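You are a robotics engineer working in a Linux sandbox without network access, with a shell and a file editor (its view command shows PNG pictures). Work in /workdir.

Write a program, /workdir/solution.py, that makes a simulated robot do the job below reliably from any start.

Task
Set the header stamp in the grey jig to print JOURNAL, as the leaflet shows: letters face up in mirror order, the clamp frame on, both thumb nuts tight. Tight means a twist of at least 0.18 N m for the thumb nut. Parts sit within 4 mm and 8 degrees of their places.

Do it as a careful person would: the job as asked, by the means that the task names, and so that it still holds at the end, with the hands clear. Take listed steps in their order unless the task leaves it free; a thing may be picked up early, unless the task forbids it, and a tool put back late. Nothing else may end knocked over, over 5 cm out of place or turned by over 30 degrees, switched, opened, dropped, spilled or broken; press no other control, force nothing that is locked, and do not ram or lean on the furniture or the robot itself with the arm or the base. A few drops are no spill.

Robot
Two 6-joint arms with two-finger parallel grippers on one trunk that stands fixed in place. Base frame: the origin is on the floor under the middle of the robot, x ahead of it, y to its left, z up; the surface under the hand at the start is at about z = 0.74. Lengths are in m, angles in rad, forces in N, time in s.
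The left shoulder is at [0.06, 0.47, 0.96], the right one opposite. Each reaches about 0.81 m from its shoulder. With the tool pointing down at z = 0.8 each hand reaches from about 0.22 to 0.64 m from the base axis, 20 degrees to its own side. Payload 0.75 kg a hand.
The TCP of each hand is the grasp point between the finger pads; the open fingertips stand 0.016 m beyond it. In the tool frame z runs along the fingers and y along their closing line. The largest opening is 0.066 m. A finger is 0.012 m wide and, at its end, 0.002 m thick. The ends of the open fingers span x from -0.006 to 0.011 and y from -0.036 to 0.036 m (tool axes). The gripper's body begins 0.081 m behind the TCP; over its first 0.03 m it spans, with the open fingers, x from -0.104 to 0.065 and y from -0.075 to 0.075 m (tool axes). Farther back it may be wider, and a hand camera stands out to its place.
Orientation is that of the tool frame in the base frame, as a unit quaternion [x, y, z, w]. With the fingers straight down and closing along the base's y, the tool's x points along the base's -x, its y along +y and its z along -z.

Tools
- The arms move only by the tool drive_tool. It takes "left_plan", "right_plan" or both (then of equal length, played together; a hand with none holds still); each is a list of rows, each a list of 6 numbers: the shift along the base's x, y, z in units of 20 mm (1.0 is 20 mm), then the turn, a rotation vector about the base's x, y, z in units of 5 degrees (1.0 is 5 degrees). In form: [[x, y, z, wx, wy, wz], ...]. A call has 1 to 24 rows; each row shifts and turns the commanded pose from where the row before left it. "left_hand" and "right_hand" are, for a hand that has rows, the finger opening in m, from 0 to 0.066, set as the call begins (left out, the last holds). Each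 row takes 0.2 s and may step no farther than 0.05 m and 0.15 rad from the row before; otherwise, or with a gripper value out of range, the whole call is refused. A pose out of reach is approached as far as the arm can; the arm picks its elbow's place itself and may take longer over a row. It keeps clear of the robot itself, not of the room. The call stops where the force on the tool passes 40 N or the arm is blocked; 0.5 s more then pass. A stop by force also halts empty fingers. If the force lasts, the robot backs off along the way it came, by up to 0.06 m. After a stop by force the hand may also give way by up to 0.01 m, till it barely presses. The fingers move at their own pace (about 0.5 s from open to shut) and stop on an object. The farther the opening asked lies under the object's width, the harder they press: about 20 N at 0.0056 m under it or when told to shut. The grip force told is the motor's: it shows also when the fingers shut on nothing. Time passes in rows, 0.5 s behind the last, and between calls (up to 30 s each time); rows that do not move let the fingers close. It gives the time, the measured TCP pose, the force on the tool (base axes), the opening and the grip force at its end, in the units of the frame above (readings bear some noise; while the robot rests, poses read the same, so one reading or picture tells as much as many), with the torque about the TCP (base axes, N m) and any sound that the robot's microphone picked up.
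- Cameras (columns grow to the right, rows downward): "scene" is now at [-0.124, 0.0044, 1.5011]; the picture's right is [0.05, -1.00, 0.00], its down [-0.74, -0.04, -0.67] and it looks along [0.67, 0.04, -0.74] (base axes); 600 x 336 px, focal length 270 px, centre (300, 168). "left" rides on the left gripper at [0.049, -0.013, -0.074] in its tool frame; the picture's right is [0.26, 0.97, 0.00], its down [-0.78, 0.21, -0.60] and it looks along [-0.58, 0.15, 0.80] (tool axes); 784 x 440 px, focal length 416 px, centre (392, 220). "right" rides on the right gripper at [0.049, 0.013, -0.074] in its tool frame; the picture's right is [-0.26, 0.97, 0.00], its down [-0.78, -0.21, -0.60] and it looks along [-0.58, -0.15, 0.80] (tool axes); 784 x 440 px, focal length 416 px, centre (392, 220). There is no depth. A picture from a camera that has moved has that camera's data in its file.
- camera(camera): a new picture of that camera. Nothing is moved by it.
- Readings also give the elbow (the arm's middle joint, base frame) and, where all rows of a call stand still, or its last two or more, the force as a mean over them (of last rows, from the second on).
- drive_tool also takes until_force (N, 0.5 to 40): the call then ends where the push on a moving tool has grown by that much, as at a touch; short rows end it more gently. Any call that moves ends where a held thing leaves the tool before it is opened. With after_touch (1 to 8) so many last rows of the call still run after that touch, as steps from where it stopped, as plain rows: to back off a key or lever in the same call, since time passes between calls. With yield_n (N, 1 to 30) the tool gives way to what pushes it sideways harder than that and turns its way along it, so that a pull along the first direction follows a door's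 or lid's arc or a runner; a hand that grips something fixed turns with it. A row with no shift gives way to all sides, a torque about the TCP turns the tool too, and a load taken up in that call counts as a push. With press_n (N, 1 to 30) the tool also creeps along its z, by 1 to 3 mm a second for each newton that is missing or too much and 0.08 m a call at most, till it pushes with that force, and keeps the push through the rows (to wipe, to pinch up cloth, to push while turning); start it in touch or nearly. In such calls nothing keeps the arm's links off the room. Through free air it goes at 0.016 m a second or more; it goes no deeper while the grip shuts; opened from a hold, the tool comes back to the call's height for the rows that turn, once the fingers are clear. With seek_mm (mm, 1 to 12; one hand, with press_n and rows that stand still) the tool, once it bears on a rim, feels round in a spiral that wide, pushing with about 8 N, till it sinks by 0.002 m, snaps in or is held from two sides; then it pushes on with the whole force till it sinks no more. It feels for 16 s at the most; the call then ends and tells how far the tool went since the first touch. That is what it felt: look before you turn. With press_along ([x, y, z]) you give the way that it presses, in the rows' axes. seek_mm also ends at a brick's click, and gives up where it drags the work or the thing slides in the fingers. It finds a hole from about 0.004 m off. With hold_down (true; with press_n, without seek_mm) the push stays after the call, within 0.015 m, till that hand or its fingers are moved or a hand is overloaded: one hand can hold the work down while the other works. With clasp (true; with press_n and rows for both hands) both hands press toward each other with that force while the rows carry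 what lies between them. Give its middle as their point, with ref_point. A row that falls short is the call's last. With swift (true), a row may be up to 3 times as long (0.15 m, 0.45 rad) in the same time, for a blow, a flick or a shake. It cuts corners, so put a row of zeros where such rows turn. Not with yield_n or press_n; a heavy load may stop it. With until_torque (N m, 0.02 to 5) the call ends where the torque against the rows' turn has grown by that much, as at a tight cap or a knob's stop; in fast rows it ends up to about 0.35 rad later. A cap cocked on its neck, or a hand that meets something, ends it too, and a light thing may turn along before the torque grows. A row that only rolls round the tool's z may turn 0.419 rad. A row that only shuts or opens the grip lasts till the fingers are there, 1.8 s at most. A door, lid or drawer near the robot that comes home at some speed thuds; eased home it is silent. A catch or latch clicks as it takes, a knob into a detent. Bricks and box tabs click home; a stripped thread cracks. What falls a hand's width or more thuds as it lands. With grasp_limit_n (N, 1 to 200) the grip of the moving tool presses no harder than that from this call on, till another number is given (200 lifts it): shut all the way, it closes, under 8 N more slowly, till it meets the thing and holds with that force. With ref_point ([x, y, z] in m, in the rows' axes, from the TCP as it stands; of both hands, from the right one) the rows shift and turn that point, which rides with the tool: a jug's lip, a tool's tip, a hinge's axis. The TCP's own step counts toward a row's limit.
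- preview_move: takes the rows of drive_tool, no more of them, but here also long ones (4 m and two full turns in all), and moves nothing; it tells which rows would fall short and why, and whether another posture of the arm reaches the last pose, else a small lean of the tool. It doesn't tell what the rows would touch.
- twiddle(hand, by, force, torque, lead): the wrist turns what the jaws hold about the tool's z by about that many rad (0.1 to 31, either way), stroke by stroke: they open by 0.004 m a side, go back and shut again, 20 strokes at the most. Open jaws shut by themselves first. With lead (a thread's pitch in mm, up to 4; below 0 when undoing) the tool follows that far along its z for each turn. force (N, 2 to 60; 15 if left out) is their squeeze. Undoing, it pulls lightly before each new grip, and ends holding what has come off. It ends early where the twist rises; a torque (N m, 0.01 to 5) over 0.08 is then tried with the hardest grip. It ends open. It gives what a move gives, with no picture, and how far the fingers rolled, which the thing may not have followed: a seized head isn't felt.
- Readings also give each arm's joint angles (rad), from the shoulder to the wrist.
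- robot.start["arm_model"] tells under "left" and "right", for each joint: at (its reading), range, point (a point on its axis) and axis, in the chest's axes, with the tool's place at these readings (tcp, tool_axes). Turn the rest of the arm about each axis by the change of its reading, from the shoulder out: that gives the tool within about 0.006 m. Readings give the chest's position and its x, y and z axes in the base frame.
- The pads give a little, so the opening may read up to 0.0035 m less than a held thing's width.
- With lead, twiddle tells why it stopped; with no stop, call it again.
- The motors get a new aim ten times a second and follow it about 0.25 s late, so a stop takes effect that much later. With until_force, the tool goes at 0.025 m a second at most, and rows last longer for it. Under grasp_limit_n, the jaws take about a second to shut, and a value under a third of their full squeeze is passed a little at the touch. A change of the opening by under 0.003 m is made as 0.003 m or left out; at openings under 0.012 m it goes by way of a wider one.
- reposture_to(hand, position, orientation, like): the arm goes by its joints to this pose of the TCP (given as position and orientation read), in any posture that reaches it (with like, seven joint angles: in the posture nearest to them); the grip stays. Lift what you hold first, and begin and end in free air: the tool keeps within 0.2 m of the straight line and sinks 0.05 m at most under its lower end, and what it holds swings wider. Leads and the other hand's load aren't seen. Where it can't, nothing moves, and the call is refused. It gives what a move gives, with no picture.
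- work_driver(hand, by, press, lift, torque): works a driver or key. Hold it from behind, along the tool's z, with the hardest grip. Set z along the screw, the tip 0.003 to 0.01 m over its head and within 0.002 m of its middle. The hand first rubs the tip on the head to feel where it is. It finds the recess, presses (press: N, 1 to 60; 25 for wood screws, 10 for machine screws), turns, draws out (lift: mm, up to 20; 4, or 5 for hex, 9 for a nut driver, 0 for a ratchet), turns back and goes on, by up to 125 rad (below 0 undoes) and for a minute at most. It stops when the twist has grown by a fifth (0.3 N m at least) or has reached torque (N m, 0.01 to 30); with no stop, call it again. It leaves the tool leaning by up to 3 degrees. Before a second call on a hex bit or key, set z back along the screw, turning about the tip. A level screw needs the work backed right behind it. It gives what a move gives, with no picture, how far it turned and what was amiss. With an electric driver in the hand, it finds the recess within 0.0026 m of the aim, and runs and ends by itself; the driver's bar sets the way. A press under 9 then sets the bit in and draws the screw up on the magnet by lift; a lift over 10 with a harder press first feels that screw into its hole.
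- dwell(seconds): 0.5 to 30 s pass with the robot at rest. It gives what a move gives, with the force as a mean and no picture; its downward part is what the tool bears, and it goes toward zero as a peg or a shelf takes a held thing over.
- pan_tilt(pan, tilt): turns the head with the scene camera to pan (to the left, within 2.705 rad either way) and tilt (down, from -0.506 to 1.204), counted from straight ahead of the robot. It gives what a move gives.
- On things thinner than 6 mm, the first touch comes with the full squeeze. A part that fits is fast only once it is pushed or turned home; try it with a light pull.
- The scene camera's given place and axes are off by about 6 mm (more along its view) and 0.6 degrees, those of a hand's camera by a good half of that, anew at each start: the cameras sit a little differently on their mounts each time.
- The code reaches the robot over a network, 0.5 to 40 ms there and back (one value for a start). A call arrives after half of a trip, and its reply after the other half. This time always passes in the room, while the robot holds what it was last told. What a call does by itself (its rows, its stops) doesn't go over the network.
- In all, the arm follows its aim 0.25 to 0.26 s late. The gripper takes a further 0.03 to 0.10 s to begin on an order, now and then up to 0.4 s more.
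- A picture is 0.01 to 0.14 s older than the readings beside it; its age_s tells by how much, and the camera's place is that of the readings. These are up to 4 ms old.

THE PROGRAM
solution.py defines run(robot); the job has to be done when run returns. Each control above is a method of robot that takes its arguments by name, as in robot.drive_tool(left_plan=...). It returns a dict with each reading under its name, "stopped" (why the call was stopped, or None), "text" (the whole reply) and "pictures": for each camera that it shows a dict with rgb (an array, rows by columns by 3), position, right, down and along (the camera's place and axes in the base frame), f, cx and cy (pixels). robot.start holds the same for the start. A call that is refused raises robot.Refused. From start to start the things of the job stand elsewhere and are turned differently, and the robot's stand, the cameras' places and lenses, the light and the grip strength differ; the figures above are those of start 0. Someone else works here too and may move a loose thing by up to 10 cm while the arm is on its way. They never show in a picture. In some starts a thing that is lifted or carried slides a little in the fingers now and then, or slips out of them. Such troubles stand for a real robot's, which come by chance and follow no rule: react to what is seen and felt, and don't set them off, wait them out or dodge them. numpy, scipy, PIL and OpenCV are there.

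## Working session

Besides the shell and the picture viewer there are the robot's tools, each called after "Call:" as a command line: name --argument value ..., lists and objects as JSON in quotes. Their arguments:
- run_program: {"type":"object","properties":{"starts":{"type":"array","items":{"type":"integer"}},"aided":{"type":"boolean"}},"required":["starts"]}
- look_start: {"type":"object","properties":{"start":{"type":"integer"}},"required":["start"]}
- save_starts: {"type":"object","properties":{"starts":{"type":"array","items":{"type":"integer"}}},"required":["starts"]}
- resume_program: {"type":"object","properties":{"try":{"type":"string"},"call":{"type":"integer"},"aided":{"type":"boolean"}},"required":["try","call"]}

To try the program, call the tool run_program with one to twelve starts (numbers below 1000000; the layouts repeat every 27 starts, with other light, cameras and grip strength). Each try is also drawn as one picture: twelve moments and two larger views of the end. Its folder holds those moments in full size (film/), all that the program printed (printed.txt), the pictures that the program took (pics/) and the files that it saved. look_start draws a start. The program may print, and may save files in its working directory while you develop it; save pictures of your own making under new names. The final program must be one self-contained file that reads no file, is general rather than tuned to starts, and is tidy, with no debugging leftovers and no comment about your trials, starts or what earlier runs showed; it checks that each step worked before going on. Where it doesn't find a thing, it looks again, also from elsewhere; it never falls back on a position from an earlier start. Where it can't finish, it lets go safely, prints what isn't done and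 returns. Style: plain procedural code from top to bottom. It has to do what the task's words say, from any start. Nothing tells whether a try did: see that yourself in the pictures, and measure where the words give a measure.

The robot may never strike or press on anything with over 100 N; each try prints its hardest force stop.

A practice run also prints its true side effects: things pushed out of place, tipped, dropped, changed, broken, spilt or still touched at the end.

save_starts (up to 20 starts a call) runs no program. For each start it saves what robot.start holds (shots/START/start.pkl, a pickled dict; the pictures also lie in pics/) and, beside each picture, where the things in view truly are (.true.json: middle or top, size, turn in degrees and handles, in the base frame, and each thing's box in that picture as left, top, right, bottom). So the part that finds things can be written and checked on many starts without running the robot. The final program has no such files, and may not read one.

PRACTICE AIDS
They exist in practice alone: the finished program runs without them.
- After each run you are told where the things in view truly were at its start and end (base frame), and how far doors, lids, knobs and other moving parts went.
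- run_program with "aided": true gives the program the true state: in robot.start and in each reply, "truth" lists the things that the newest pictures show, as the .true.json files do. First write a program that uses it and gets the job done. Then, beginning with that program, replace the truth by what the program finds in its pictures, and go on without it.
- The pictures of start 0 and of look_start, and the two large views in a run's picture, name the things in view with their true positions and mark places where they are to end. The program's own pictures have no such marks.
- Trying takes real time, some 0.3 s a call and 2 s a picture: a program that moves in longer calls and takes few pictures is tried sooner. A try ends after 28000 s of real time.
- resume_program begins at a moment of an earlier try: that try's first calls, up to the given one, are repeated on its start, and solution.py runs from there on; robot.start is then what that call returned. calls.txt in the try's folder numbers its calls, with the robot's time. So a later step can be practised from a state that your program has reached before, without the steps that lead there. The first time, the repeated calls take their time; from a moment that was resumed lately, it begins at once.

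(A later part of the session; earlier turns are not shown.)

```bash
cd /workdir && cat src/a_geom.py src/b_kin.py src/b_shapes.py
```

```text
from itertools import cycle
from types import SimpleNamespace as Bag

import cv2
import numpy as np
from scipy.spatial import cKDTree
from scipy.spatial.transform import Rotation

TABLE = 740.0
X, Y, Z = np.eye(3)


# ---------------------------------------------------------------- poses (4 x 4, in mm)

def pose(p=(0, 0, 0), R=None):
    T = np.eye(4)
    T[:3, 3] = p
    if R is not None:
        T[:3, :3] = R
    return T


def turn(axis, degrees):
    return Rotation.from_rotvec(np.radians(degrees) * np.asarray(axis, float)).as_matrix()


def inv(T):
    return pose(-T[:3, :3].T @ T[:3, 3], T[:3, :3].T)


def carry(T, points):
    return np.asarray(points, float) @ T[:3, :3].T + T[:3, 3]


def moved(T, step):
    """T shifted by step[:3] and turned about its own origin by step[3:], both in outer axes."""
    step = np.r_[step, np.zeros(6 - len(step))]
    return pose(T[:3, 3] + step[:3], Rotation.from_rotvec(step[3:]).as_matrix() @ T[:3, :3])


def between(A, B):
    """The step that takes pose A to pose B."""
    return np.r_[B[:3, 3] - A[:3, 3], Rotation.from_matrix(B[:3, :3] @ A[:3, :3].T).as_rotvec()]


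def norm(v):
    return np.linalg.norm(v, axis=-1)


def yaw_of(T):
    return np.degrees(np.arctan2(T[1, 0] - T[0, 1], T[0, 0] + T[1, 1]))


def lean_of(T):
    return np.degrees(np.arccos(np.clip(T[2, 2], -1, 1)))


def spread(shift, lean, yaw=None):
    """Covariance of a pose step from its deviations in mm and degrees."""
    return np.diag(np.r_[np.ones(3) * shift, np.radians([lean, lean, lean if yaw is None else yaw])] ** 2)


# ---------------------------------------------------------------- the arm's geometry

SHOULDER_SIDE = {"left": 1, "right": -1}
UPPER_ARM, FOREARM, HAND = np.array([60.0, 0, 300]), 300.0, 199.7
BENT = np.arctan2(UPPER_ARM[0], UPPER_ARM[2])


def about(axis, angle):
    c, s = np.cos(angle), np.sin(angle)
    return np.array([[c, 0, s], [0, 1, 0], [-s, 0, c]] if axis == "y" else [[c, -s, 0], [s, c, 0], [0, 0, 1]])


def links(shoulder, q):
    """The tool's pose, and a point on each joint's axis and that axis."""
    waist = about("z", q[0])
    fore = waist @ about("y", q[1] + q[2])
    rolled = fore @ about("z", q[3])
    hand = rolled @ about("y", q[4])
    elbow = shoulder + waist @ about("y", q[1]) @ UPPER_ARM
    wrist = elbow + FOREARM * fore[:, 2]
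    tool = pose(wrist + HAND * hand[:, 2], hand @ about("z", q[5]))
    return (tool, np.array([shoulder, shoulder, elbow, wrist, wrist, wrist]),
            np.array([Z, waist[:, 1], waist[:, 1], fore[:, 2], rolled[:, 1], hand[:, 2]]))


def forward(shoulder, q):
    return links(shoulder, q)[0]


def joints(shoulder, T):
    """The joint angles for one or many tool poses, elbow up; the arm is nearly stretched where a pose is too far."""
    w = T[..., :3, 3] - HAND * T[..., :3, 2] - shoulder
    upper = norm(UPPER_ARM)
    elbow = np.arccos(np.clip((norm(w) ** 2 - upper ** 2 - FOREARM ** 2) / (2 * upper * FOREARM), -1, 0.985))
    pitch = np.arctan2(norm(w[..., :2]), w[..., 2]) - np.arctan2(FOREARM * np.sin(elbow), upper + FOREARM * np.cos(elbow))
    waist = np.arctan2(w[..., 1], w[..., 0])
    (cw, cf), (sw, sf) = np.cos([waist, pitch + elbow]), np.sin([waist, pitch + elbow])
    fore = np.moveaxis(np.array([[cw * cf, sw * cf, -sf], [-sw, cw, 0 * cw], [cw * sf, sw * sf, cf]]), (0, 1), (-2, -1))
    M = fore @ T[..., :3, :3]
    return np.stack([waist, pitch - BENT, elbow + BENT, np.arctan2(M[..., 1, 2], M[..., 0, 2]),
                     np.arccos(np.clip(M[..., 2, 2], -1, 1)), np.arctan2(M[..., 2, 1], -M[..., 2, 0])], -1)


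# ---------------------------------------------------------------- where the hands truly are
# An arm's errors: six joint offsets, the shift of its base, and the step of its camera on the hand.

ERROR_DOUBT = np.r_[0.02, 0.008, 0.008, 0.045, 0.045, 0.045, 6, 4, 3, 2.5, 2.5, 2.5, 0.005, 0.005, 0.005]
STAMP_DOUBT = np.r_[25, 25, 0.1]


def true_tool(arm, q):
    return forward(arm.shoulder + arm.errors[6:9], q + arm.errors[:6])


def read_joints(arm, T):
    """The joint readings at which the tool truly stands at pose T."""
    return joints(arm.shoulder + arm.errors[6:9], T) - arm.errors[:6]


def true_camera(arm, q):
    return true_tool(arm, q) @ moved(arm.mount, arm.errors[9:])


def stamp_steps(world, arm, q):
    """How each unknown moves the stamp's pose against the pose at which this arm's camera sees it."""
    tool, points, axes = links(arm.shoulder + arm.errors[6:9], q + arm.errors[:6])
    hand, eye, middle = tool[:3, :3].T, true_camera(arm, q)[:3, 3], world.stamp.pose[:3, 3]
    steps, first = np.zeros((33, 6)), 0 if arm.name == "left" else 15
    steps[first:first + 15] = -np.block([[np.cross(axes, middle - points), axes], [np.eye(3), 0 * hand],
                                         [hand, 0 * hand], [np.cross(hand, middle - eye), hand]])
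    steps[30:] = np.eye(6)[[0, 1, 5]]
    return steps.T


def calibrate(world):
    """Fits both arms' errors and the stamp's place to all sightings of the stamp."""
    prior = np.diag(np.r_[ERROR_DOUBT, ERROR_DOUBT, STAMP_DOUBT] ** -2.0)
    left, right = world.arms
    for _ in range(5):
        values = np.r_[left.errors, right.errors, between(world.stamp.first, world.stamp.pose)[[0, 1, 5]]]
        known, pull = prior.copy(), -prior @ values
        for sight in world.sights:
            J = stamp_steps(world, sight.arm, sight.q)
            miss = between(world.stamp.pose, true_camera(sight.arm, sight.q) @ sight.pose)
            weight = sight.known / (1 + sight.misfit / 20)
            known += J.T @ weight @ J
            pull += J.T @ weight @ miss
        world.doubt = np.linalg.inv(known)
        step = world.doubt @ pull
        left.errors, right.errors = left.errors + step[:15], right.errors + step[15:30]
        world.stamp.pose = moved(world.stamp.pose, [step[30], step[31], 0, 0, 0, step[32]])
        for sight in world.sights:
            miss = between(world.stamp.pose, true_camera(sight.arm, sight.q) @ sight.pose)
            sight.misfit = miss @ sight.known @ miss


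# ---------------------------------------------------------------- the parts' shapes (origin: middle of the underside)

INK = 5
WOOD, RED = (195, 150, 100), (175, 42, 42)
BRASS, GREY = ((165, 125, 40), (115, 70, 18)), ((75, 80, 90), (55, 58, 62))
WALNUT, STEEL = ((105, 72, 58), (70, 45, 32)), ((185, 185, 190), (165, 165, 168))
BLACK, BEECH = ((52, 55, 63), (38, 39, 42)), ((170, 135, 95), (125, 95, 62))
WHITE, SHADE = ((205, 200, 195), (170, 160, 150)), ((45, 25, 12), (45, 25, 12))
SIDES = (-1, 1)
FLOOR, RIM, POCKET_END, STUD_Y, STUD_TOP, FRAME_TOP = 30.0, 38.0, 56.9, 92.1, 58.0, 46.0
THREAD_TOP, NUT_WIDTH = 52.0, 25.5
WORD = "JOURNAL"
WIDTH = {"J": 12.0, "O": 17.9, "U": 16.4, "R": 15.9, "N": 16.8, "A": 17.5, "L": 13.8}
ROUND = np.c_[np.cos(np.arange(20) * np.pi / 10), np.sin(np.arange(20) * np.pi / 10)]
GLYPHS = {  # anticlockwise outlines, clockwise holes; x is the letter's up
    "J": [[(7.9, 0), (7.9, 4.4), (-3.6, 4.4), (-5.3, 4), (-6.7, 2.8), (-7.6, 0.6), (-7.9, -1.5), (-7.8, -3.6), (-5.5, -4.3),
           (-5.5, -2), (-5.1, -0.7), (-3.9, 0)]],
    "O": [ROUND * (8.05, 7.55), ROUND * (4.8, -4.4)],
    "U": [[(8, 6.8), (-2, 6.8), (-4.3, 6.3), (-6.3, 4.9), (-7.6, 2.7), (-8.1, 0), (-7.6, -2.7), (-6.3, -4.9), (-4.3, -6.3),
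           (-2, -6.8), (8, -6.8), (8, -3.5), (-2.2, -3.5), (-3.7, -2.9), (-4.6, -1.5), (-4.85, 0), (-4.6, 1.5), (-3.7, 2.9),
           (-2.2, 3.5), (8, 3.5)]],
    "R": [[(8, -6.55), (8, -2), (7.7, 0), (6.7, 1.8), (5, 2.9), (3, 3.2), (1.1, 2.8), (-0.7, 1.5), (-8, 6.55), (-8, 2.75),
           (-3, -0.6), (-1.7, -2.3), (-1.7, -2.95), (-8, -2.95), (-8, -6.55)],
          [(4.9, -2.95), (1.6, -2.95), (2.1, -0.5), (3.4, -0.1), (4.6, -1.1)]],
    "N": [[(8, 7), (-8, 7), (-8, 4.35), (2.1, -3.9), (-8, -3.9), (-8, -7), (8, -7), (8, -4.35), (-2.1, 3.9), (8, 3.9)]],
    "A": [[(8, 1), (-8, 7.3), (-8, 4.15), (-3.7, 2.45), (-3.7, -2.45), (-8, -4.15), (-8, -7.3), (8, -1)],
          [(2.5, 0), (-0.5, -1.15), (-0.5, 1.15)]],
    "L": [[(8, -5.55), (8, -1.9), (-4.9, -1.9), (-4.9, 5.5), (-8, 5.5), (-8, -5.55)]],
}


def box(x, y, z, paint):
    ends = np.array([x if np.ndim(x) else (-x, x), y if np.ndim(y) else (-y, y), z], float)
    return ends.min(1), ends.max(1), 0, paint


def post(y, radius, z, paint):
    return np.array([-radius, y - radius, z[0]], float), np.array([radius, y + radius, z[1]], float), radius, paint


def line(a, b, n):
    a, b = np.array(a, float), np.array(b, float)
    return a + (np.arange(n) + 0.5)[:, None] / n * (b - a), np.tile((b - a) / norm(b - a), (n, 1))


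def rect(x, y, z, nx, ny):
    return [line((-x, s * y, z), (x, s * y, z), nx) for s in SIDES] + [line((s * x, -y, z), (s * x, y, z), ny) for s in SIDES]


def uprights(x, y, z, n):
    return [line((a * x, b * y, z[0]), (a * x, b * y, z[1]), n) for a in SIDES for b in SIDES]


def ring(y, radius, z, n):
    a = np.arange(n) * 2 * np.pi / n
    return np.c_[radius * np.cos(a), y + radius * np.sin(a), z + 0 * a], np.c_[-np.sin(a), np.cos(a), 0 * a]


def assembled(solids, edges, prints=()):
    """An edge is its points and tangents, and maybe the one side from which it shows."""
    return Bag(solids=solids, prints=prints, points=np.vstack([e[0] for e in edges]), tangents=np.vstack([e[1] for e in edges]),
               facing=np.vstack([e[2] if len(e) > 2 else 0 * e[1] for e in edges]))


def grown(shape):
    """A shape's solids with a margin round them."""
    return Bag(solids=[(low - 3, high + 3, radius and radius + 3, paint) for low, high, radius, paint in shape.solids], prints=())


def inked(outlines):
    ink = np.zeros((20 * INK, 20 * INK), np.uint8)
    cv2.fillPoly(ink, [np.round(16 * INK * (np.array(o) + 10)).astype(np.int32) for o in outlines], 1, shift=4)
    return ink


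def stamp_shape():
    solids = [box(31.55, 115.6, (0, 18), GREY), box(22.3, 106.3, (18, FLOOR), WALNUT), box(12, 138, (0, 3.6), GREY)]
    edges = (rect(19.5, 61.9, RIM, 16, 40) + rect(19.5, 61.9, FLOOR, 12, 30) + uprights(19.5, 61.9, (FLOOR, RIM), 3)
             + rect(14.45, POCKET_END, FLOOR, 12, 30) + rect(14.45, POCKET_END, 36.55, 8, 20) + rect(15.6, 58.05, RIM, 8, 20)
             + rect(31.55, 115.6, 18, 14, 40) + rect(12, 138, 3.6, 7, 0))
    for s in SIDES:
        for x, y, top in ((14.45, POCKET_END, 36.55), (15.6, 58.05, RIM)):
            solids += [box((s * x, s * 19.5), 61.9, (FLOOR, top), BRASS), box(19.5, (s * y, s * 61.9), (FLOOR, top), BRASS)]
        solids += [post(s * STUD_Y, 11, (FLOOR, RIM), BRASS), post(s * STUD_Y, 3, (RIM, STUD_TOP - 1), STEEL),
                   post(s * 128.4, 4.5, (3.6, 6.5), STEEL)]
        edges += [ring(s * STUD_Y, 11, RIM, 28), ring(s * STUD_Y, 11, FLOOR, 28), ring(s * STUD_Y, 2, STUD_TOP, 10),
                  ring(s * 128.4, 4.5, 6.5, 12)] + [line((a * 12, s * 117, 3.6), (a * 12, s * 137, 3.6), 6) for a in SIDES]
    return assembled(solids, edges)


def frame_shape():
    solids, edges = [], uprights(19.9, 106, (0.2, 7.7), 3)
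    for z in (0.2, 7.7):
        edges += rect(19.9, 106, z, 20, 50) + rect(10.95, 57.85, z, 12, 30)
    for s in SIDES:
        solids += [box((s * 10.95, s * 19.9), 106, (0.2, 7.7), BLACK), box(19.9, (s * 57.85, s * 106), (0.2, 7.7), BLACK)]
        edges += [ring(s * STUD_Y, 3.7, 7.7, 24)] + [line((a * 11.5, s * 57.85, 7.7), (a * 19.5, s * 57.85, 7.7), 6) for a in SIDES]
    return assembled(solids, edges)


def letter_shape(letter, glyph=True):
    half = WIDTH[letter] / 2
    solids = [box(14, half, (0, 7.5), BEECH), box(10, half, (7.5, 30.5), BEECH), box(9.75, half - 0.2, (30.5, 31), WHITE)]
    edges = (rect(14, half, 0, 10, 6) + rect(14, half, 7.5, 0, 6) + uprights(14, half, (0, 7.5), 3)
             + uprights(9.95, half, (7.5, 30.5), 8) + rect(9.75, half - 0.2, 31, 12, 10)
             + [line((a * 10, b * half, 7.5), (a * 14, b * half, 7.5), 2) for a in SIDES for b in SIDES])
    if not glyph:
        return assembled(solids + [box(7, half - 2.5, (31, 33), (RED, RED))], edges + rect(10, half, 7.5, 0, 4))
    for outline in map(np.array, GLYPHS[letter]):
        for a, b in zip(outline, np.roll(outline, -1, 0)):
            for z, side in ((31, 1), (33, -1)):
                points, tangents = line((*a, z), (*b, z), max(1, int(norm(b - a) / 1.3)))
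                edges.append((points, tangents, side * np.cross(tangents, Z)))
    ink = inked(GLYPHS[letter])
    return assembled(solids, edges, [(33, ink, RED), (32, ink, (110, 25, 25))])


def nut_shape():
    return assembled([post(0, 12.6, (4, 13), BRASS), post(0, 7.6, (0, 4), BRASS)],
                     [ring(0, 12.6, 13, 72), ring(0, 12.6, 4, 48), ring(0, 3.2, 13, 36), ring(0, 7.6, 0, 48), ring(0, 3.2, 0, 24)],
                     [(z, inked([3.2 * ROUND]), SHADE[0]) for z in (-0.05, 13.05)])


STAMP, FRAME, NUT = stamp_shape(), frame_shape(), nut_shape()
LETTERS = {letter: letter_shape(letter) for letter in WORD}
BLANKS = {letter: letter_shape(letter, False) for letter in WORD}
FINGER_PARTS = [np.array([[x, y, z] for x, y, z in ((5, 0, 16.5), (-5, 0, 16.5), (5, 2, 16.5), (-5, 2, 16.5), (21, 0, -45),
                                                    (-18, 0, -45), (21, 21, -45), (-18, 21, -45))], float),
                np.array([[x, y, z] for y in (0, 26) for x, z in ((20, -43), (25.5, -48), (28, -55), (27, -62), (-10, -62),
                                                                   (-10, -45))], float)]
```

```bash
cd /workdir && cat src/d_arms.py
```

```text
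# ---------------------------------------------------------------- moving the soft arms
# A joint rests behind its aim, by gravity and against the way it last turned. So every exact move ends alike,
# coming down from above, and what it misses by is taken off the next aim.

DOWN = turn(Y, 180)
SINKING = np.array([-0.004, -0.006, -0.003, 0, 0, 0])
RISING = np.array([0.006, -0.034, -0.014, 0, 0, 0])
HALTED = np.array([0, -0.018, -0.007, 0, 0, 0])
WIDE, CLEAR, REACH = 66.0, TABLE + 80, 600.5
HAND_ENDS = np.array([[x, y, z] for x, half, z in ((-6, 35, 16), (6, 35, 16), (65, 30, -61), (65, 60, -81), (-104, 45, -81),
                                                   (-70, 75, -81), (40, 75, -81)) for y in (-half, half)], float)


def take_readings(world, reply):
    world.time = reply["t"]
    for arm in world.arms:
        turned = Rotation.from_quat(reply[arm.name + "_orientation"]).as_matrix()
        arm.q = joints(arm.shoulder, pose(1000 * np.array(reply[arm.name + "_position"]), turned))
        arm.straight = reply[arm.name + "_joint angles"][3] < BENT + 0.08
        arm.gap = 1000 * reply[arm.name + "_finger_gap"]
        arm.twist = -turned[:, 2] @ reply[arm.name + "_wrist_torque"]


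def tool_of(arm):
    return true_tool(arm, arm.q)


def holding(arm):
    return arm.gap > arm.width - 6


def reset_aim(arm):
    arm.aim, arm.miss = forward(arm.shoulder, arm.q + HALTED), np.zeros(6)


def bend_elbow(world, arm):
    """Brings back an elbow that has reached its straight position, from which rows don't lead back."""
    q = arm.q + [0, -0.3, 0.45, 0, -0.15, 0]
    T = forward(arm.shoulder, q)
    take_readings(world, world.robot.reposture_to(hand=arm.name, position=(T[:3, 3] / 1000).tolist(), like=np.insert(q, 2, 0).tolist(),
                                                  orientation=Rotation.from_matrix(T[:3, :3]).as_quat().tolist()))


def within_reach(arm, aim):
    outward = carry(aim, -HAND * Z) - arm.shoulder
    return moved(aim, min(0.0, REACH / norm(outward) - 1) * outward)


def rows_for(step):
    return max(norm(step[:3]) / 49, norm(step[3:]) / 0.147)


def drive(world, arm, steps, gap=None, pace=1.0, **options):
    """Moves the arm's aim by these steps. False where the robot stopped the move or fell short of it."""
    rows, aim = [], arm.aim
    for step in steps:
        count = int(rows_for(step) / pace) + 1
        rows += [(np.r_[step[:3] / 20, np.degrees(step[3:]) / 5] / count).tolist()] * count
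        aim = moved(aim, step)
    fingers = {} if gap is None else {arm.name + "_hand": min(gap, WIDE) / 1000}
    for first in range(0, len(rows), 24):
        reply = world.robot.drive_tool(**{arm.name + "_plan": rows[first:first + 24]}, **(fingers if first == 0 else {}), **options)
        take_readings(world, reply)
        if reply["stopped"] or "out of reach" in reply["text"] or arm.straight:
            if arm.straight:
                bend_elbow(world, arm)
            reset_aim(arm)
            return False
    arm.aim = aim
    return True


def roll(world, arm, angle, **options):
    """Rolls the hand about the line of its fingers, in long rows where the robot takes them."""
    step = np.r_[0, 0, 0, angle * arm.aim[:3, 2]]
    try:
        return drive(world, arm, [step], pace=2.8, **options)
    except world.robot.Refused:
        return drive(world, arm, [step], **options)


def follow(world, arm, path, gap=None):
    """Aims the arm at these joint angles in turn."""
    aims = [arm.aim] + [within_reach(arm, moved(forward(arm.shoulder, q), -arm.miss)) for q in path]
    return drive(world, arm, [between(a, b) for a, b in zip(aims, aims[1:])], gap)


def set_fingers(world, arm, gap):
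    """A stop by force also halts the fingers, so they are told once more after one."""
    if not drive(world, arm, [np.zeros(6)], gap):
        drive(world, arm, [np.zeros(6)], gap)


def lowest(arm, tool):
    ends = HAND_ENDS if arm.load is None else np.vstack([HAND_ENDS, carry(arm.grip, arm.load.shape.points)])
    return carry(tool, ends)[:, 2].min()


def aloft(arm, tool):
    return moved(tool, max(0.0, CLEAR - lowest(arm, tool)) * Z)


def drawn_back(tool):
    """Where the hand may turn without coming near what stands at the back of the table."""
    return moved(tool, min(0.0, 570 - tool[0, 3]) * X)


def lift_path(arm, height):
    rises = [rise for rise in (2, 12, 32) if rise < height - 2] + [height]
    return [read_joints(arm, moved(tool_of(arm), rise * Z)) + RISING for rise in rises]


def last_stretch(arm, tool):
    """Aims that bring the tool down to a pose with shoulder and elbow both sinking, however far the arm is stretched."""
    wrist = carry(tool, -HAND * Z)
    lifted = read_joints(arm, tool) - [0, 11 / norm(wrist - arm.shoulder), 0.01, 0, 0, 0]
    rise = carry(true_tool(arm, lifted), -HAND * Z) - wrist
    leads = ((1, RISING), (0.8, RISING * [1, 0.5, 1, 0, 0, 0]), (0.5, SINKING), (0.2, SINKING), (0, SINKING))
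    return [read_joints(arm, moved(tool, share * rise)) + lead for share, lead in leads]


def learn_miss(arm, tool, gain):
    """Allows in further aims for what the hand has missed this pose by."""
    arm.miss = arm.miss + gain * between(forward(arm.shoulder, read_joints(arm, tool)), forward(arm.shoulder, arm.q))


def way_to(arm, tool):
    """Aims that lead up, over all that stands on the table, and from above to a true pose of the tool."""
    now, above = tool_of(arm), aloft(arm, moved(tool, 14 * Z))
    path = lift_path(arm, aloft(arm, now)[2, 3] - now[2, 3])
    if norm(between(now, tool)[3:]) > 0.3 or norm((tool - now)[:2, 3]) > 60:
        a, b = read_joints(arm, drawn_back(aloft(arm, now))), read_joints(arm, drawn_back(above))
        fine = [read_joints(arm, aloft(arm, drawn_back(true_tool(arm, q)))) + RISING for q in np.linspace(a, b, 150)]
        for q, onward in zip(fine, fine[1:]):
            if rows_for(between(forward(arm.shoulder, path[-1]), forward(arm.shoulder, onward))) > 0.98:
                path.append(q)
    if above[2, 3] > tool[2, 3] + 16:
        path.append(read_joints(arm, above) + RISING)
    return path + last_stretch(arm, tool)


def travel(world, arm, tool, gap=None):
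    """Goes to a pose, with a second try after a stop. A hand that has lost its load stays where that happened."""
    arrived = follow(world, arm, way_to(arm, tool), gap)
    if not arrived and (arm.load is None or holding(arm)):
        arrived = follow(world, arm, way_to(arm, tool), gap)
    if arrived:
        learn_miss(arm, tool, 0.9)
        arm.aim, arm.miss = moved(arm.aim, 0.15 * arm.miss), 0.85 * arm.miss
    return arrived


def park(world, arm):
    place = pose((300, 0.85 * arm.shoulder[1], 980), DOWN)
    if norm(between(tool_of(arm), place)[:3]) > 45:
        travel(world, arm, place)


def height_play(arm, tool):
    """How many times more than usual the hand's height scatters, where the arm is nearly stretched."""
    return float(np.clip(0.65 / (read_joints(arm, tool)[2] - BENT), 1, 2))


def line_up(world, arm, grip, goal, tolerance, length=0.0, gap=None):
    """Comes down, anew if need be, till the pose `grip` (in the tool's axes) meets its goal; length weighs the yaw."""
    tool, first_miss, heights = goal @ inv(grip), arm.miss, []
    play = height_play(arm, tool)
    for attempt in range(6):
        rise = lift_path(arm, 2) if tool_of(arm)[2, 3] < tool[2, 3] + 8 else []
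        if not follow(world, arm, rise + last_stretch(arm, tool), gap if attempt == 0 else None):
            return False
        miss = between(goal, tool_of(arm) @ grip)
        heights.append(miss[2] / play)
        if sum(height > 6 for height in heights) > 1 or len(heights) > 3 and min(heights[-4:]) > 2:
            arm.miss = first_miss
            return False
        learn_miss(arm, tool, 0.85 if norm(miss[:3]) > 5 * play else 0.6)
        if norm(miss[:2]) + length * abs(miss[5]) < tolerance * (1 + 0.15 * attempt) and abs(miss[2]) < 2.5 * play:
            return True
    return False


def sink(world, arm, grip, goal):
    """Goes on down to the goal. Gives the height over it at which the pose `grip` stays."""
    now = tool_of(arm) @ grip
    count = int(max(0.0, now[2, 3] - goal[2, 3]) / 4.5) + 1
    heights = np.linspace(now[2, 3] - goal[2, 3], 0, count + 1)[1:]
    follow(world, arm, [read_joints(arm, moved(goal, height * Z) @ inv(grip)) + SINKING for height in heights])
    return (tool_of(arm) @ grip)[2, 3] - goal[2, 3]


def swing(world, arm, tool, shifts):
    """Swings the fingers round a pose by the wrist alone, which sticks far less than the arm."""
    wrist, aims = carry(tool, -HAND * Z), []
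    for x, y, yaw in shifts:
        R = Rotation.from_rotvec(np.cross(tool[:3, 2], (x, y, 0)) / HAND + np.radians(yaw) * tool[:3, 2]).as_matrix() @ tool[:3, :3]
        aims.append(read_joints(arm, pose(wrist + HAND * R[:, 2], R)) + SINKING)
    follow(world, arm, aims)


def work_down(world, arm, goal, enough):
    """Sinks the held part, wiggling it where it is held up, till it is within `enough` of the goal's height."""
    for reach in (0, 2, 3.5):
        if reach:
            turns = np.linspace(0, 4 * np.pi, 15)
            circles = np.c_[reach * np.cos(turns), reach * np.sin(turns), 0.35 * reach * np.sin(1.5 * turns)]
            swing(world, arm, moved(goal, -reach * Z) @ inv(arm.grip), [*circles, np.zeros(3)])
        else:
            sink(world, arm, arm.grip, goal)
        if not holding(arm):
            break
        if (tool_of(arm) @ arm.grip)[2, 3] - goal[2, 3] < enough:
            return True
    return False
```

```bash
cd /workdir && cat src/e_plan.py
```

```text
# ---------------------------------------------------------------- choosing grips

CORNER, CELLS, COARSE = np.array([150.0, -640.0]), (700, 1280), 4
LIMITS = np.array([[-2.6, -1.2, BENT + 0.33, -2.9, 0.25, -2.95], [2.6, 1.205, 2.6, 2.9, 2.12, 2.95]])
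EASE, DREAD = np.array([0.3, 0.08, 0.45, 0.3, 0.3, 0.4]), np.array([3, 3, 5, 3, 3, 3])
OPENING, PAD, DETOUR = 15.0, 11.0, 7.0
TRUNK = (205.0, 845.0)  # its front and its top


def finger_points(rises):
    """Points round a finger, and for each how much of the spare opening it takes."""
    rows = [(x, y, 16 - d, spare) for d in rises for x in (-6 - 0.2 * d, 0, 6 + 0.33 * d)
            for y, spare in ((-1, 0), (0, 0.5), (0, 1), (2 + 0.31 * d, 1))]
    return np.array(rows, float)


TIPS, KNUCKLES = finger_points((0, 4, 8, 12, 16, 22)), finger_points((34, 48, 62, 76))
PALM = np.array([[x, y, -81] for x in np.linspace(-104, 65, 11) for y in np.linspace(-75, 75, 9)
                 if abs(y) < 76 + min(0, x + 70, 40 - x) * 0.8] + [[65, y, -61] for y in (-30, -10, 10, 30)], float)


def grip_at(point, closing, tilt, roll=0):
    """The tool's pose with its pads on a point: closing line turned from y, rolled off the level, tool tilted about it."""
    R = turn(Z, closing) @ turn(X, roll) @ turn(Y, tilt) @ DOWN
    return pose(np.array(point, float) - PAD * R[:, 2], R)


def over_tips(tilt):
    return 5 * np.cos(np.radians(tilt)) + 6 * abs(np.sin(np.radians(tilt)))


def new_part(name, shape, grips, symmetry, fuss):
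    """grips: (tool pose, width held, effort); fuss: the lean of the tool, in degrees, that begins to matter at the stamp."""
    tools, widths, efforts = map(np.array, zip(*grips))
    turns = np.array([pose(R=turn(Z, 360 * k / symmetry)) for k in range(symmetry)])
    return Bag(name=name, shape=shape, tools=tools, widths=widths, efforts=efforts, turns=turns, fuss=fuss,
               pose=None, last=None, goal=None, done=False, fallen=False, unread=False, waits=False, tries=0)


def new_parts():
    parts, tilts = {}, range(-180, 180, 5)
    for letter in WORD:
        grips = [(grip_at((0, y, 25), closing, tilt), 20, (y / 4) ** 2)
                 for closing in (-90, 90) for tilt in range(-115, 116, 5) for y in (-7, -4, -2, 0, 1, 2, 3, 4, 5, 7)]
        grips += [(grip_at((x, 0, z), closing, tilt), WIDTH[letter], 2 + (x / 5) ** 2)
                  for closing in (0, 180) for tilt in tilts for x in (-5, 0, 5) for z in (12, 24)]
        parts[letter] = new_part(letter, LETTERS[letter], grips, 1, 16)
    grips = [(grip_at((0, y, 1.5 + over_tips(tilt)), 90, tilt), 40, (y / 18) ** 2)
             for tilt in range(-42, 43, 3) for y in range(-80, 81, 10)]
    grips += [(grip_at((np.sign(tilt), side * 81.9, 1.5 + over_tips(tilt)), 0, tilt), 48.2, 4) for tilt in range(-36, 37, 3) for side in SIDES]
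    parts["frame"] = new_part("frame", FRAME, grips, 2, 20)
    grips = [(grip_at((0, 0, 3.2 + over_tips(tilt)), 0, tilt), NUT_WIDTH, 0) for tilt in [*range(-52, 53, 2), -1, 1]]
    grips += [(grip_at((0, 0, 8.5 if tilt < 125 else 11.5 - over_tips(180 - tilt)), 0, side * tilt), NUT_WIDTH, 0)
              for tilt in range(56, 181, 2) for side in SIDES]
    grips.append((grip_at((0, 0, 6.5), 0, 0, 90), 13, 6))
    for name in ("first nut", "second nut"):
        parts[name] = new_part(name, NUT, grips, 36, 16)
    return parts


def cells(points):
    return np.clip((points[..., :2] - CORNER).astype(int), 0, np.array(CELLS) - 1)


def standing(world, but=None):
    """The shapes and poses of all that is known to stand on the table."""
    return [(STAMP, world.stamp.pose)] + [(p.shape, p.pose) for p in world.parts.values() if p.pose is not None and p is not but]


def height_maps(world, part):
    """Heights over the table of all but one part, the robot's trunk included, grown sideways by 1, 4, 7 and 16 mm."""
    covered = cv2.resize((~world.bare).astype(np.uint8), CELLS[::-1], interpolation=cv2.INTER_NEAREST)
    heights = (11.0 * covered - 7 * cv2.erode(covered, np.ones((29, 29), np.uint8))).astype(np.float32)
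    for shape, T in standing(world, part) + world.rests:
        for low, high, radius, _ in shape.solids:
            outline = (low + high)[:2] / 2 + radius * ROUND if radius else [(x, y) for x in (low[0], high[0]) for y in (low[1], high[1])]
            corners = carry(T, [(*xy, z) for xy in outline for z in (low[2], high[2] + 2 * (shape is not NUT and bool(shape.prints)))])
            inside = np.zeros(CELLS, np.uint8)
            cv2.fillConvexPoly(inside, cv2.convexHull(cells(corners)[:, ::-1].astype(np.int32)), 1)
            heights[inside > 0] = np.maximum(heights[inside > 0], corners[:, 2].max() - TABLE)
    heights[:int(TRUNK[0] - CORNER[0])] = TRUNK[1] - TABLE
    back = max(world.stamp.pose[0, 3] + 200, 0 if part.pose is None else part.pose[0, 3] + 45)
    heights = np.maximum(heights, 4 * (CORNER[0] + np.arange(CELLS[0], dtype=np.float32)[:, None] - np.float32(back)))
    return [cv2.dilate(heights, cv2.getStructuringElement(cv2.MORPH_ELLIPSE, (2 * r + 1,) * 2)) for r in (1, 4, 7, 16)]


def strain(arm, tools):
    """How near tool poses bring the arm to its limits; inf beyond them."""
    q = read_joints(arm, tools)
    room = np.minimum(q - LIMITS[0], LIMITS[1] - q)
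    return np.where(room.min(-1) > 0, np.maximum(0, 1 - room / EASE) ** 2 @ DREAD, np.inf)


def clearance(heights, tools, points):
    placed = points @ tools[:, :3, :3].transpose(0, 2, 1) + tools[:, None, :3, 3]
    i = cells(placed)
    return (placed[..., 2] - TABLE - heights[i[..., 0], i[..., 1]]).min(1)


def both_fingers(points, widths):
    one = points[:, :3] + (widths[:, None] + OPENING * points[:, 3])[..., None] / 2 * Y
    return np.concatenate([one, one * [1, -1, 1]], 1)


def slant(tools):
    return np.degrees(np.arccos(np.clip(-tools[..., 2, 2], -1, 1)))


def grip_costs(arm, part, place, tools, widths, maps):
    """For each symmetry of a part at a place and each grip: how awkward it is; inf where the hand can't be there."""
    tools = place @ part.turns[:, None] @ tools
    costs, ok = np.full(tools.shape[:2], np.inf), slant(tools) < 53
    costs[ok] = np.maximum(strain(arm, tools[ok]), strain(arm, pose(28 * Z) @ tools[ok])) + (slant(tools[ok]) / 28) ** 2
    ok = np.isfinite(costs)
    if ok.any():
        tools, widths = tools[ok], np.broadcast_to(widths, ok.shape)[ok]
        tips = both_fingers(TIPS, widths)
        body = np.concatenate([both_fingers(KNUCKLES, widths), np.broadcast_to(PALM, (len(tools), *PALM.shape))], 1)
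        free = (clearance(maps[0], tools, tips) > 0.2) & (clearance(maps[2], tools, body) > 3)
        tight = 1.0 * (clearance(maps[1], tools, tips) < 0.2) + np.clip((16 - clearance(maps[3], tools, body)) / 6, 0, 3)
        costs[ok] += np.where(free, tight, np.inf)
    return costs


def free_spots(part, maps, yaws):
    """Poses on the bare table, with room all round, where a part can be put down to be taken anew."""
    room = cv2.distanceTransform((maps[0] < 1).astype(np.uint8), cv2.DIST_L2, 5)
    x, y = np.meshgrid(np.arange(290.0, 470, 15), np.arange(-260.0, 261, 15))
    points, spots = np.c_[x.ravel(), y.ravel(), np.full(x.size, TABLE)], []
    axis = np.outer(np.linspace(-1, 1, 7), Y) * max(0, part.shape.points[:, 1].max() - 20)
    for yaw in yaws:
        i = cells(points[:, None] + axis @ turn(Z, yaw).T)
        least = room[i[..., 0], i[..., 1]].min(1)
        worth = np.where(least > 34, np.minimum(least, 65) - norm(points[:, :2] - [370, 0]) / 8, -np.inf)
        for _ in range(3):
            best = worth.argmax()
            if np.isfinite(worth[best]):
                spots.append(pose(points[best], turn(Z, yaw)))
            worth[norm(points - points[best]) < 70] = -np.inf
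    return spots


def lying(part, spot, R):
    """The pose of a part that is turned by R and touches the table at a spot."""
    points = part.shape.points @ R.T
    return spot @ pose(-np.r_[(points.min(0) + points.max(0))[:2] / 2, points[:, 2].min()], R)


def stopovers(world, part, maps, endings):
    """Poses at which to let a part go on the table, each with the cost of going on from there.

    A fallen part may be let go a little aslant, to tip upright, or lying, to be turned further with the next grip."""
    upright = [np.eye(3)] + [turn(axis, 13 * side) for axis in (X, Y) for side in SIDES if part.fallen]
    ways = [(upright, endings, 360 // len(part.turns))]
    if part.fallen:
        sides = [(X, 90), (X, 180)] if part.shape is NUT else [(X, 90), (X, -90), (Y, 100), (Y, -100), (X, 180)]
        for axis, angle in sides:
            quarters = round(abs(angle) / 90)
            left = slant(part.tools) - 90 * (quarters - 1)
            raising = np.where(left < 56, 30 * quarters + (left / 28) ** 2 + part.efforts, np.inf)
            ways.append(([turn(axis, angle)], [raising, raising], 360 if abs(angle) < 180 else 360 // len(part.turns)))
    for turns, later, yaws in ways:
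        for spot in free_spots(part, maps, range(0, yaws, 30)):
            onward = min((grip_costs(arm, part, lying(part, spot, turns[0]), part.tools[ok], part.widths[ok], maps) + costs[ok]).min(initial=np.inf)
                         for arm, costs in zip(world.arms, later) for ok in [np.isfinite(costs)])
            for R in turns if np.isfinite(onward) else ():
                yield lying(part, spot, R), onward + DETOUR


def cheapest_way(world, part, maps, tools, widths, beginnings, leeway, direct):
    """The best of these grips and where to take the part with it: to its goal, or first to a free spot."""
    def at_goal(arm, tools, widths):
        return grip_costs(arm, part, part.goal @ pose(leeway), tools, widths, maps) + (slant(tools) / part.fuss) ** 2

    def consider(best, arm, place, costs, final):
        total = beginnings[arm.name].min(0) + costs.min(0)
        k = total.argmin()
        if total[k] >= best.cost:
            return best
        return Bag(cost=total[k], arm=arm, width=widths[k], final=final, place=place @ part.turns[costs[:, k].argmin()],
                   grip=inv(part.turns[beginnings[arm.name][:, k].argmin()] @ tools[k]))

    best, arms = Bag(cost=np.inf), [arm for arm in world.arms if np.isfinite(beginnings[arm.name]).any()]
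    for arm in arms if direct and not (part.fallen or part.waits) else ():
        best = consider(best, arm, part.goal, at_goal(arm, tools, widths), True)
    if best.cost > DETOUR and arms:
        anyhow = np.where(slant(part.tools) < 30, 0 if part.fallen else 25, np.inf)
        endings = [np.minimum(at_goal(arm, part.tools, part.widths).min(0), anyhow) + part.efforts for arm in world.arms]
        for spot, onward in stopovers(world, part, maps, endings):
            for arm in arms if onward < best.cost else ():
                best = consider(best, arm, spot, grip_costs(arm, part, moved(spot, leeway[2] * Z), tools, widths, maps) + onward, False)
    return best


def plan_pick(world, part):
    """Where no grip is quite free, the fingers may come to rest on what lies beside the part."""
    maps = height_maps(world, part)
    for give in (0, 4, 9):
        lower = [np.maximum(heights - give, 0) for heights in maps]
        picks = {arm.name: grip_costs(arm, part, part.pose, part.tools, part.widths, lower) + part.efforts for arm in world.arms}
        ok = np.isfinite(np.vstack(list(picks.values()))).any(0)
        plan = cheapest_way(world, part, maps, part.tools[ok], part.widths[ok], {name: c[:, ok] for name, c in picks.items()}, Z, True)
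        if np.isfinite(plan.cost):
            break
    return plan


def plan_place(world, arm, direct):
    holds = {other.name: np.full((1, 1), 0 if other is arm else np.inf) for other in world.arms}
    leeway = (0, 2.5 * (arm.load.name in WORD), 3.5)
    return cheapest_way(world, arm.load, height_maps(world, arm.load), inv(arm.grip)[None], np.array([arm.width]), holds, leeway, direct)
```

```bash
cd /workdir && cat src/g_job.py
```

```text
# ---------------------------------------------------------------- the job

RESTING = np.diag(np.r_[2, 2, 1.5, 0.015, 0.015, 0.05] ** 2)
PATIENCE = 2600  # s
TIGHT, WRIST_FRICTION, STROKE, NUT_GAP = 0.18, 0.04, 2.85, 38.0
IN_HAND = np.diag(np.r_[2, 0.6, 2, 0.03, 0.1, 0.03] ** 2)
LONG_IN_HAND = np.diag(np.r_[2, 0.4, 1.5, 0.003, 0.05, 0.003] ** 2)
FRAME_AIMS = [(0, -0.8, 0), (0, -0.8, 0), (-1, -0.8, 0), (1, -0.8, 0), (0, -1.8, 0), (0, 0.5, 0)]


def lose(part):
    part.last, part.pose, part.done = part.pose if part.pose is not None else part.last, None, False


def mistrust(world, part, place):
    """Gives up a part's pose. What seemed to be a fallen part there has to show more clearly to be believed again."""
    if part.fallen:
        world.mirages.append(carry(place, part.shape.points).mean(0))
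    lose(part)


def pick(world, part):
    """Looks at a part from above its grip, takes it and checks the hold. Gives the arm that holds it, or None."""
    for _ in range(3):
        plan, before = plan_pick(world, part), part.pose
        if not np.isfinite(plan.cost):
            return mistrust(world, part, before)
        arm, tool = plan.arm, part.pose @ inv(plan.grip)
        make_way(world, arm)
        travel(world, arm, moved(tool, max(40, CLEAR - 6 - lowest(arm, tool)) * tool[:3, 2] / tool[2, 2]), WIDE)
        view = look(world, arm)
        if not refind(world, view, part, RESTING * (5 if part.fallen else 1)):
            lose(part)
        notice(world, view, part.fallen)
        if part.pose is None:
            return mistrust(world, part, before)
        if seated(world, part) or part.unread and not part.fallen:
            return None
        if part.shape is NUT:
            part.pose = part.pose @ pose(R=turn(Z, -yaw_of(inv(before) @ part.pose)))
        change = between(before, part.pose)
        if norm(change[:3]) + 60 * norm(change[3:]) < 9:
            break
    else:
        return None
    if not line_up(world, arm, plan.grip, moved(part.pose, 4 * Z), 1.4, gap=plan.width + OPENING):
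        return None
    sink(world, arm, plan.grip, part.pose)
    set_fingers(world, arm, 0)
    if abs(arm.gap - plan.width + 1.5) > 3.5:
        set_fingers(world, arm, plan.width + OPENING)
        return mistrust(world, part, part.pose) if part.fallen else None
    arm.load, arm.grip, arm.width = part, inv(tool_of(arm)) @ part.pose, plan.width
    lose(part)
    return arm


def squared(grip):
    """A box's pose in the fingers with its sides flat on the pads."""
    axis = grip[:3, np.abs(grip[1, :3]).argmax()]
    return moved(pose(PAD * Z), np.r_[0, 0, 0, np.cross(axis, Y) * np.sign(axis[1])]) @ pose(-PAD * Z) @ grip


def measure_grip(world, arm, view):
    """Measures how the part sits in the fingers, also where it has slid. False where the view doesn't show it there.

    The frame's long edges fit wherever it has slid along them, so its place is always searched for."""
    tool, shape, long = tool_of(arm), arm.load.shape, arm.load.shape is FRAME
    guess, axes, pads = tool @ (squared(arm.grip) if long else arm.grip), np.kron(np.eye(2), tool[:3, :3]), tool @ pose(PAD * Z)
    doubt = axes @ (LONG_IN_HAND if long else IN_HAND) @ axes.T
    fit = fit_edges(view, shape, guess, guess, doubt)
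    if long or fit.score < 0.58:
        starts = [pads @ pose((x, 0, z), turn(Y, tilt)) @ inv(pads) @ guess
                  for x in SLIDES for z in (-3, 0, 3) for tilt in ((-4, 0, 4) if long else (0,))]
        starts.append(match_colours(view, shape, guess, 4 * doubt, (), None))
        slid = max((fit_edges(view, shape, T, guess, 4 * doubt) for T in starts), key=lambda fit: fit.score)
        fit = slid if slid.score > max(0.55, fit.score + (0.02 if long else 0.06)) else fit
    if fit.count < 30 or fit.score < 0.45:
        return False
    arm.grip = inv(tool) @ fit.pose
    return True


def in_pocket(world, part):
    if part.pose is None or part.fallen:
        return False
    x, y, z = (inv(world.stamp.pose) @ part.pose)[:3, 3]
    return abs(x) < 2.5 and abs(y) < POCKET_END and abs(z - FLOOR) < 3 and lean_of(part.pose) < 6


def letter_place(world, letter, packed=False):
    """A letter's y in the pocket: against its neighbour as that stands, or with the whole row packed to the right end."""
    k = WORD.index(letter)
    end = -POCKET_END + sum(WIDTH[other] for other in WORD[:k])
    if k and not packed and world.parts[WORD[k - 1]].pose is not None:
        end = max(end, (inv(world.stamp.pose) @ world.parts[WORD[k - 1]].pose)[1, 3] + WIDTH[WORD[k - 1]] / 2)
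    return end + WIDTH[letter] / 2


def goal_of(world, part):
    if part.name in WORD:
        return world.stamp.pose @ pose((0, letter_place(world, part.name), FLOOR))
    if part.shape is FRAME:
        return world.stamp.pose @ pose(RIM * Z)
    return world.stamp.pose @ pose((0, part.side * STUD_Y, THREAD_TOP))


def insert_letter(world, arm, goal):
    """Lowers the held letter into the pocket beside its neighbour, and pushes the row together with it."""
    letter = arm.load.name
    aside = min(3.5, (POCKET_END - letter_place(world, letter) - WIDTH[letter] / 2) / 2 + 0.3)
    if not (line_up(world, arm, arm.grip, goal @ pose((0, max(aside, 3), 37)), 1.6)
            and line_up(world, arm, arm.grip, goal @ pose((0, aside, 11)), 0.9)
            and work_down(world, arm, goal @ pose((0, aside, -0.5)), 3.5)):
        return False
    if letter != WORD[-1]:
        tool, along = goal @ pose((0, aside, -0.5)) @ inv(arm.grip), world.stamp.pose[:2, 1]
        before = (inv(world.stamp.pose) @ tool_of(arm) @ arm.grip)[1, 3]
        push = min(12, before - letter_place(world, letter, True) + 3)
        swing(world, arm, tool, [(*(-share * push * along), 0) for share in (0.35, 0.7, 1)])
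        after = (inv(world.stamp.pose) @ tool_of(arm) @ arm.grip)[1, 3]
        swing(world, arm, tool, [(*((after - before) * along), 0)])
    return True


def insert_frame(world, arm, goal):
    """Lowers the frame over the letters and works it down the studs. It isn't wiggled on top of the letters: they would tip."""
    entry = moved(goal, next(world.frame_aims))
    if not line_up(world, arm, arm.grip, moved(entry, 29 * Z), 0.8, 70) or sink(world, arm, arm.grip, moved(entry, 12 * Z)) > 5.5:
        return False
    arm.load.waits = True
    return work_down(world, arm, moved(goal, 8 * Z), 4) and work_down(world, arm, moved(goal, -2 * Z), 5.3)


def start_nut(world, arm, goal):
    return line_up(world, arm, arm.grip, moved(goal, 9 * Z), 0.7) and work_down(world, arm, moved(goal, -Z), 3.5)


def put_down(world, arm, spot):
    line_up(world, arm, arm.grip, moved(spot, 5 * Z), 3)
    return sink(world, arm, arm.grip, moved(spot, -2.5 * Z)) < 8


def way_in(part, final):
    """The height from which a part is looked at before it is lowered, and what lowers it."""
    if not final:
        return 25, put_down
    return (55, insert_letter) if part.name in WORD else (45, insert_frame) if part.shape is FRAME else (26, start_nut)


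def place(world, arm):
    """Takes the held part to its goal, or else to a free spot or back where it was, and lets go there.

    The frame may slide far along the fingers. It goes back whenever it isn't seen in its place there."""
    part, long, seen = arm.load, arm.load.shape is FRAME, True
    if long:
        travel(world, arm, aloft(arm, tool_of(arm)))
        seen = holding(arm) and measure_grip(world, arm, look(world, arm))
    for attempt in range(7 if holding(arm) else 0):
        part.goal = goal_of(world, part)
        plan = plan_place(world, arm, attempt < 5)
        if not np.isfinite(plan.cost) or long and not seen:
            plan = Bag(final=False, place=part.last)
        height, put = way_in(part, plan.final)
        hover = moved(plan.place, height * Z) @ inv(arm.grip)
        travel(world, arm, hover)
        if not holding(arm):
            break
        before, stamp = arm.grip, world.stamp.pose
        seen = measure_grip(world, arm, look(world, arm))
        change = between(before, arm.grip)
        if attempt < 6 and (norm(change[:3]) + 40 * norm(change[3:]) > 6 or not seen and (plan.final if long else attempt < 1)):
            continue
        if put(world, arm, world.stamp.pose @ inv(stamp) @ plan.place) or attempt == 6:
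            part.pose, arm.load = tool_of(arm) @ arm.grip, None
            set_fingers(world, arm, arm.width + OPENING)
            travel(world, arm, hover)
            set_fingers(world, arm, WIDE)
            view = look(world, arm)
            if part.fallen or not refind(world, view, part, RESTING):
                lose(part)
                notice(world, view)
            elif plan.final and part.name in WORD[1:]:
                refind(world, view, world.parts[WORD[WORD.index(part.name) - 1]], RESTING)
            return
        if not holding(arm):
            break
    part.last, arm.load = tool_of(arm), None
    travel(world, arm, aloft(arm, tool_of(arm)), WIDE)


def seated(world, part):
    miss = between(goal_of(world, part), part.pose)
    if part.shape is NUT:
        return norm(miss[:2]) < 5 and -10 < miss[2] < 3 and lean_of(part.pose) < 8
    if part.shape is FRAME:
        return norm(miss[:2]) < 3 and -5 < miss[2] < 2.2 and lean_of(part.pose) < 2.5
    slack = (inv(world.stamp.pose) @ part.pose)[1, 3] - letter_place(world, part.name, True)
    most = 2 if part.name == WORD[-2] and not in_pocket(world, world.parts[WORD[-1]]) else 6
    return in_pocket(world, part) and -2.5 < slack < most and lean_of(part.pose) < 4 and abs(miss[5]) < 0.1 and not part.waits


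def find(world, part):
    if part.shape is FRAME:
        return any(find_fallen_frame(world) or find_frame(world) for _ in range(2))
    return any(search(world, [part], views, thorough) for views, thorough in ((12, False), (12, True), (30, True)))


def row_stands(world):
    """Looks the row over. A letter that no view shows standing in the pocket is to be set anew, with all after it."""
    doubted, middle = [world.parts[letter] for letter in WORD], carry(world.stamp.pose, 60 * Z)
    for yaw in (0, 50, 100):
        view = look_at(world, nearer_arm(world, middle), middle, 170, yaw) if doubted else None
        if view is not None:
            doubted = [part for part in doubted if not (refind(world, view, part, RESTING) and in_pocket(world, part))]
    for part in doubted:
        lose(part)
        for letter in WORD[WORD.index(part.name):]:
            world.parts[letter].done = False
    return not doubted


def bring_nearer(world, part):
    """Moves a part toward its seat. A letter needs room beside it, so the next one comes out first if it's already in."""
    if part.name in WORD[:-1] and not part.fallen:
        later = world.parts[WORD[WORD.index(part.name) + 1]]
        if in_pocket(world, later):
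            part, later.waits, later.done = later, True, False
    part.goal, part.tries = goal_of(world, part), part.tries + 1
    arm = pick(world, part)
    if arm is not None:
        place(world, arm)


def grip_nut(world, arm, pads, wrist):
    """Lets go of a nut on its stud, rolls the wrist to an angle, and grips the nut anew. pads: where the pads are to be."""
    if holding(arm):
        set_fingers(world, arm, NUT_GAP)
    follow(world, arm, lift_path(arm, max(2, pads[2, 3] + PAD + 14 - tool_of(arm)[2, 3])))
    if abs(wrist - arm.q[5]) > 0.1:
        roll(world, arm, wrist - arm.q[5])
    q = read_joints(arm, pads @ pose(-PAD * Z))
    goal = true_tool(arm, np.r_[q[:5], wrist]) @ pose(PAD * Z)
    line_up(world, arm, pose(PAD * Z), goal, 1.1, gap=NUT_GAP)
    miss = between(goal, tool_of(arm) @ pose(PAD * Z))
    if norm(miss[:2]) > 3 or abs(miss[2]) > 3.5:
        return False
    set_fingers(world, arm, 0)
    return holding(arm)


def twist_on(world, arm, pads):
    """Twists a nut on in small steps from a fresh grip, as far as the fingers hold. Gives the greatest twist felt."""
    twists = [WRIST_FRICTION]
    if grip_nut(world, arm, pads, arm.q[5] if arm.q[5] < STROKE - 0.4 else -STROKE):
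        while len(twists) < 6 and roll(world, arm, 0.065) and holding(arm):
            twists.append(arm.twist)
    return max(twists) - WRIST_FRICTION


def run_down(world, arm, pads):
    """Turns a nut down its stud, stroke by stroke, till it also resists a fresh grip. Gives the twist felt there.

    Where mere friction has ended a stroke, the next ones end only at a higher torque."""
    misses, limit = 0, 0.08
    for _ in range(16):
        misses = 0 if grip_nut(world, arm, pads, -STROKE) else misses + 1
        if misses == 3:
            break
        if not misses and not roll(world, arm, 2 * STROKE, until_torque=limit):
            twist, limit = twist_on(world, arm, pads), min(limit + 0.025, 0.13)
            if twist > 0.7 * TIGHT:
                return twist
    return 0.0


def twist_tight(world, arm, pads):
    """Runs a nut down and twists it on from several grips. Gives the twist that two of them have reached."""
    peaks = [0.0, run_down(world, arm, pads)]
    while max(peaks) and len(peaks) < (6 if sorted(peaks)[-2] >= TIGHT else 11):
        peaks.append(twist_on(world, arm, pads))
    return sorted(peaks)[-2]


def tighten(world, nut):
    """Runs a nut down its stud, stroke by stroke, and twists it tight."""
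    middle, nut.tries = carry(world.stamp.pose, (0, nut.side * STUD_Y, FRAME_TOP + 11)), nut.tries + 2
    arm = nearer_arm(world, middle)
    outward = (middle - arm.shoulder) * [1, 1, 0] / norm((middle - arm.shoulder)[:2])
    leans = np.arange(0, 14, 0.5)
    choices = np.array([pose(middle, turn(np.cross(outward, Z), lean) @ DOWN) for lean in leans])
    pads = choices[(strain(arm, choices @ pose(-PAD * Z)) + (leans / 5) ** 2).argmin()]
    hover = moved(pads @ pose(-PAD * Z), 30 * Z)
    make_way(world, arm)
    travel(world, arm, true_tool(arm, np.r_[read_joints(arm, hover)[:5], np.clip(arm.q[5], -2, 2)]), WIDE)
    arm.width = NUT_WIDTH
    set_fingers(world, arm, NUT_GAP)
    twist = twist_tight(world, arm, pads)
    if holding(arm):
        set_fingers(world, arm, NUT_GAP)
    travel(world, arm, moved(tool_of(arm), 30 * Z))
    set_fingers(world, arm, WIDE)
    nut.pose, nut.fallen = pose(middle - 11 * Z), False
    if not refind(world, look(world, arm), nut, RESTING + np.diag(np.r_[0, 0, 4, 0, 0, 0])):
        lose(nut)
        return False
    return twist >= TIGHT and nut.pose[2, 3] < TABLE + FRAME_TOP + 2.5


def new_world(robot):
    world = Bag(robot=robot, parts=new_parts(), rests=[], mirages=[], bare=np.zeros(GROUND.shape[:2], bool),
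                yaws=cycle((20, 60, -20, 90, 40)), frame_aims=cycle(FRAME_AIMS))
    world.arms = [Bag(name=name, shoulder=np.array([60, 470 * side, 960.0]), errors=np.zeros(15), load=None)
                  for name, side in SHOULDER_SIDE.items()]
    take_readings(world, robot.start)
    for arm in world.arms:
        reset_aim(arm)
        arm.mount = inv(tool_of(arm)) @ camera_pose(robot.start["pictures"][arm.name])
    world.parts["first nut"].side, world.parts["second nut"].side = SIDES
    return world


def assemble(world):
    """Fits the parts in their order, from wherever they lie or come to lie: the letters, the frame, and each nut.

    The frame only goes on a row that was just seen to stand; off its seat on the stamp, it goes to the table first."""
    while world.time < PATIENCE and all(part.tries < 14 for part in world.parts.values()):
        part = next((part for part in world.parts.values() if not part.done), None)
        if part is None or part.pose is None and not find(world, part):
            return
        if part.unread and not part.fallen:
            read_label(world, part)
            part.unread = False
        part.waits = part.shape is FRAME and part.pose[2, 3] > TABLE + 25
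        if seated(world, part):
            part.done = part.shape is not NUT or tighten(world, part)
        elif part.shape is not FRAME or part.waits or row_stands(world):
            bring_nearer(world, part)


def stand_clear(world):
    for arm in world.arms:
        if arm.load is not None:
            travel(world, arm, moved(arm.load.last, 25 * Z) @ inv(arm.grip))
            put_down(world, arm, arm.load.last)
            arm.load = None
        if arm.gap < NUT_GAP:
            set_fingers(world, arm, arm.gap + OPENING)
        park(world, arm)


def run(robot):
    world = new_world(robot)
    try:
        if any(find_stamp(world) for _ in range(2)):
            find_frame(world)
            search(world, [part for part in world.parts.values() if part.shape is not FRAME], 9)
            assemble(world)
    except robot.Refused as refusal:
        print("The robot refused a move:", refusal)
    stand_clear(world)
    left = [part.name for part in world.parts.values() if not part.done]
    print("Not done: " + ", ".join(left) if left else "JOURNAL is set, the frame is on and both nuts are tight.")
```

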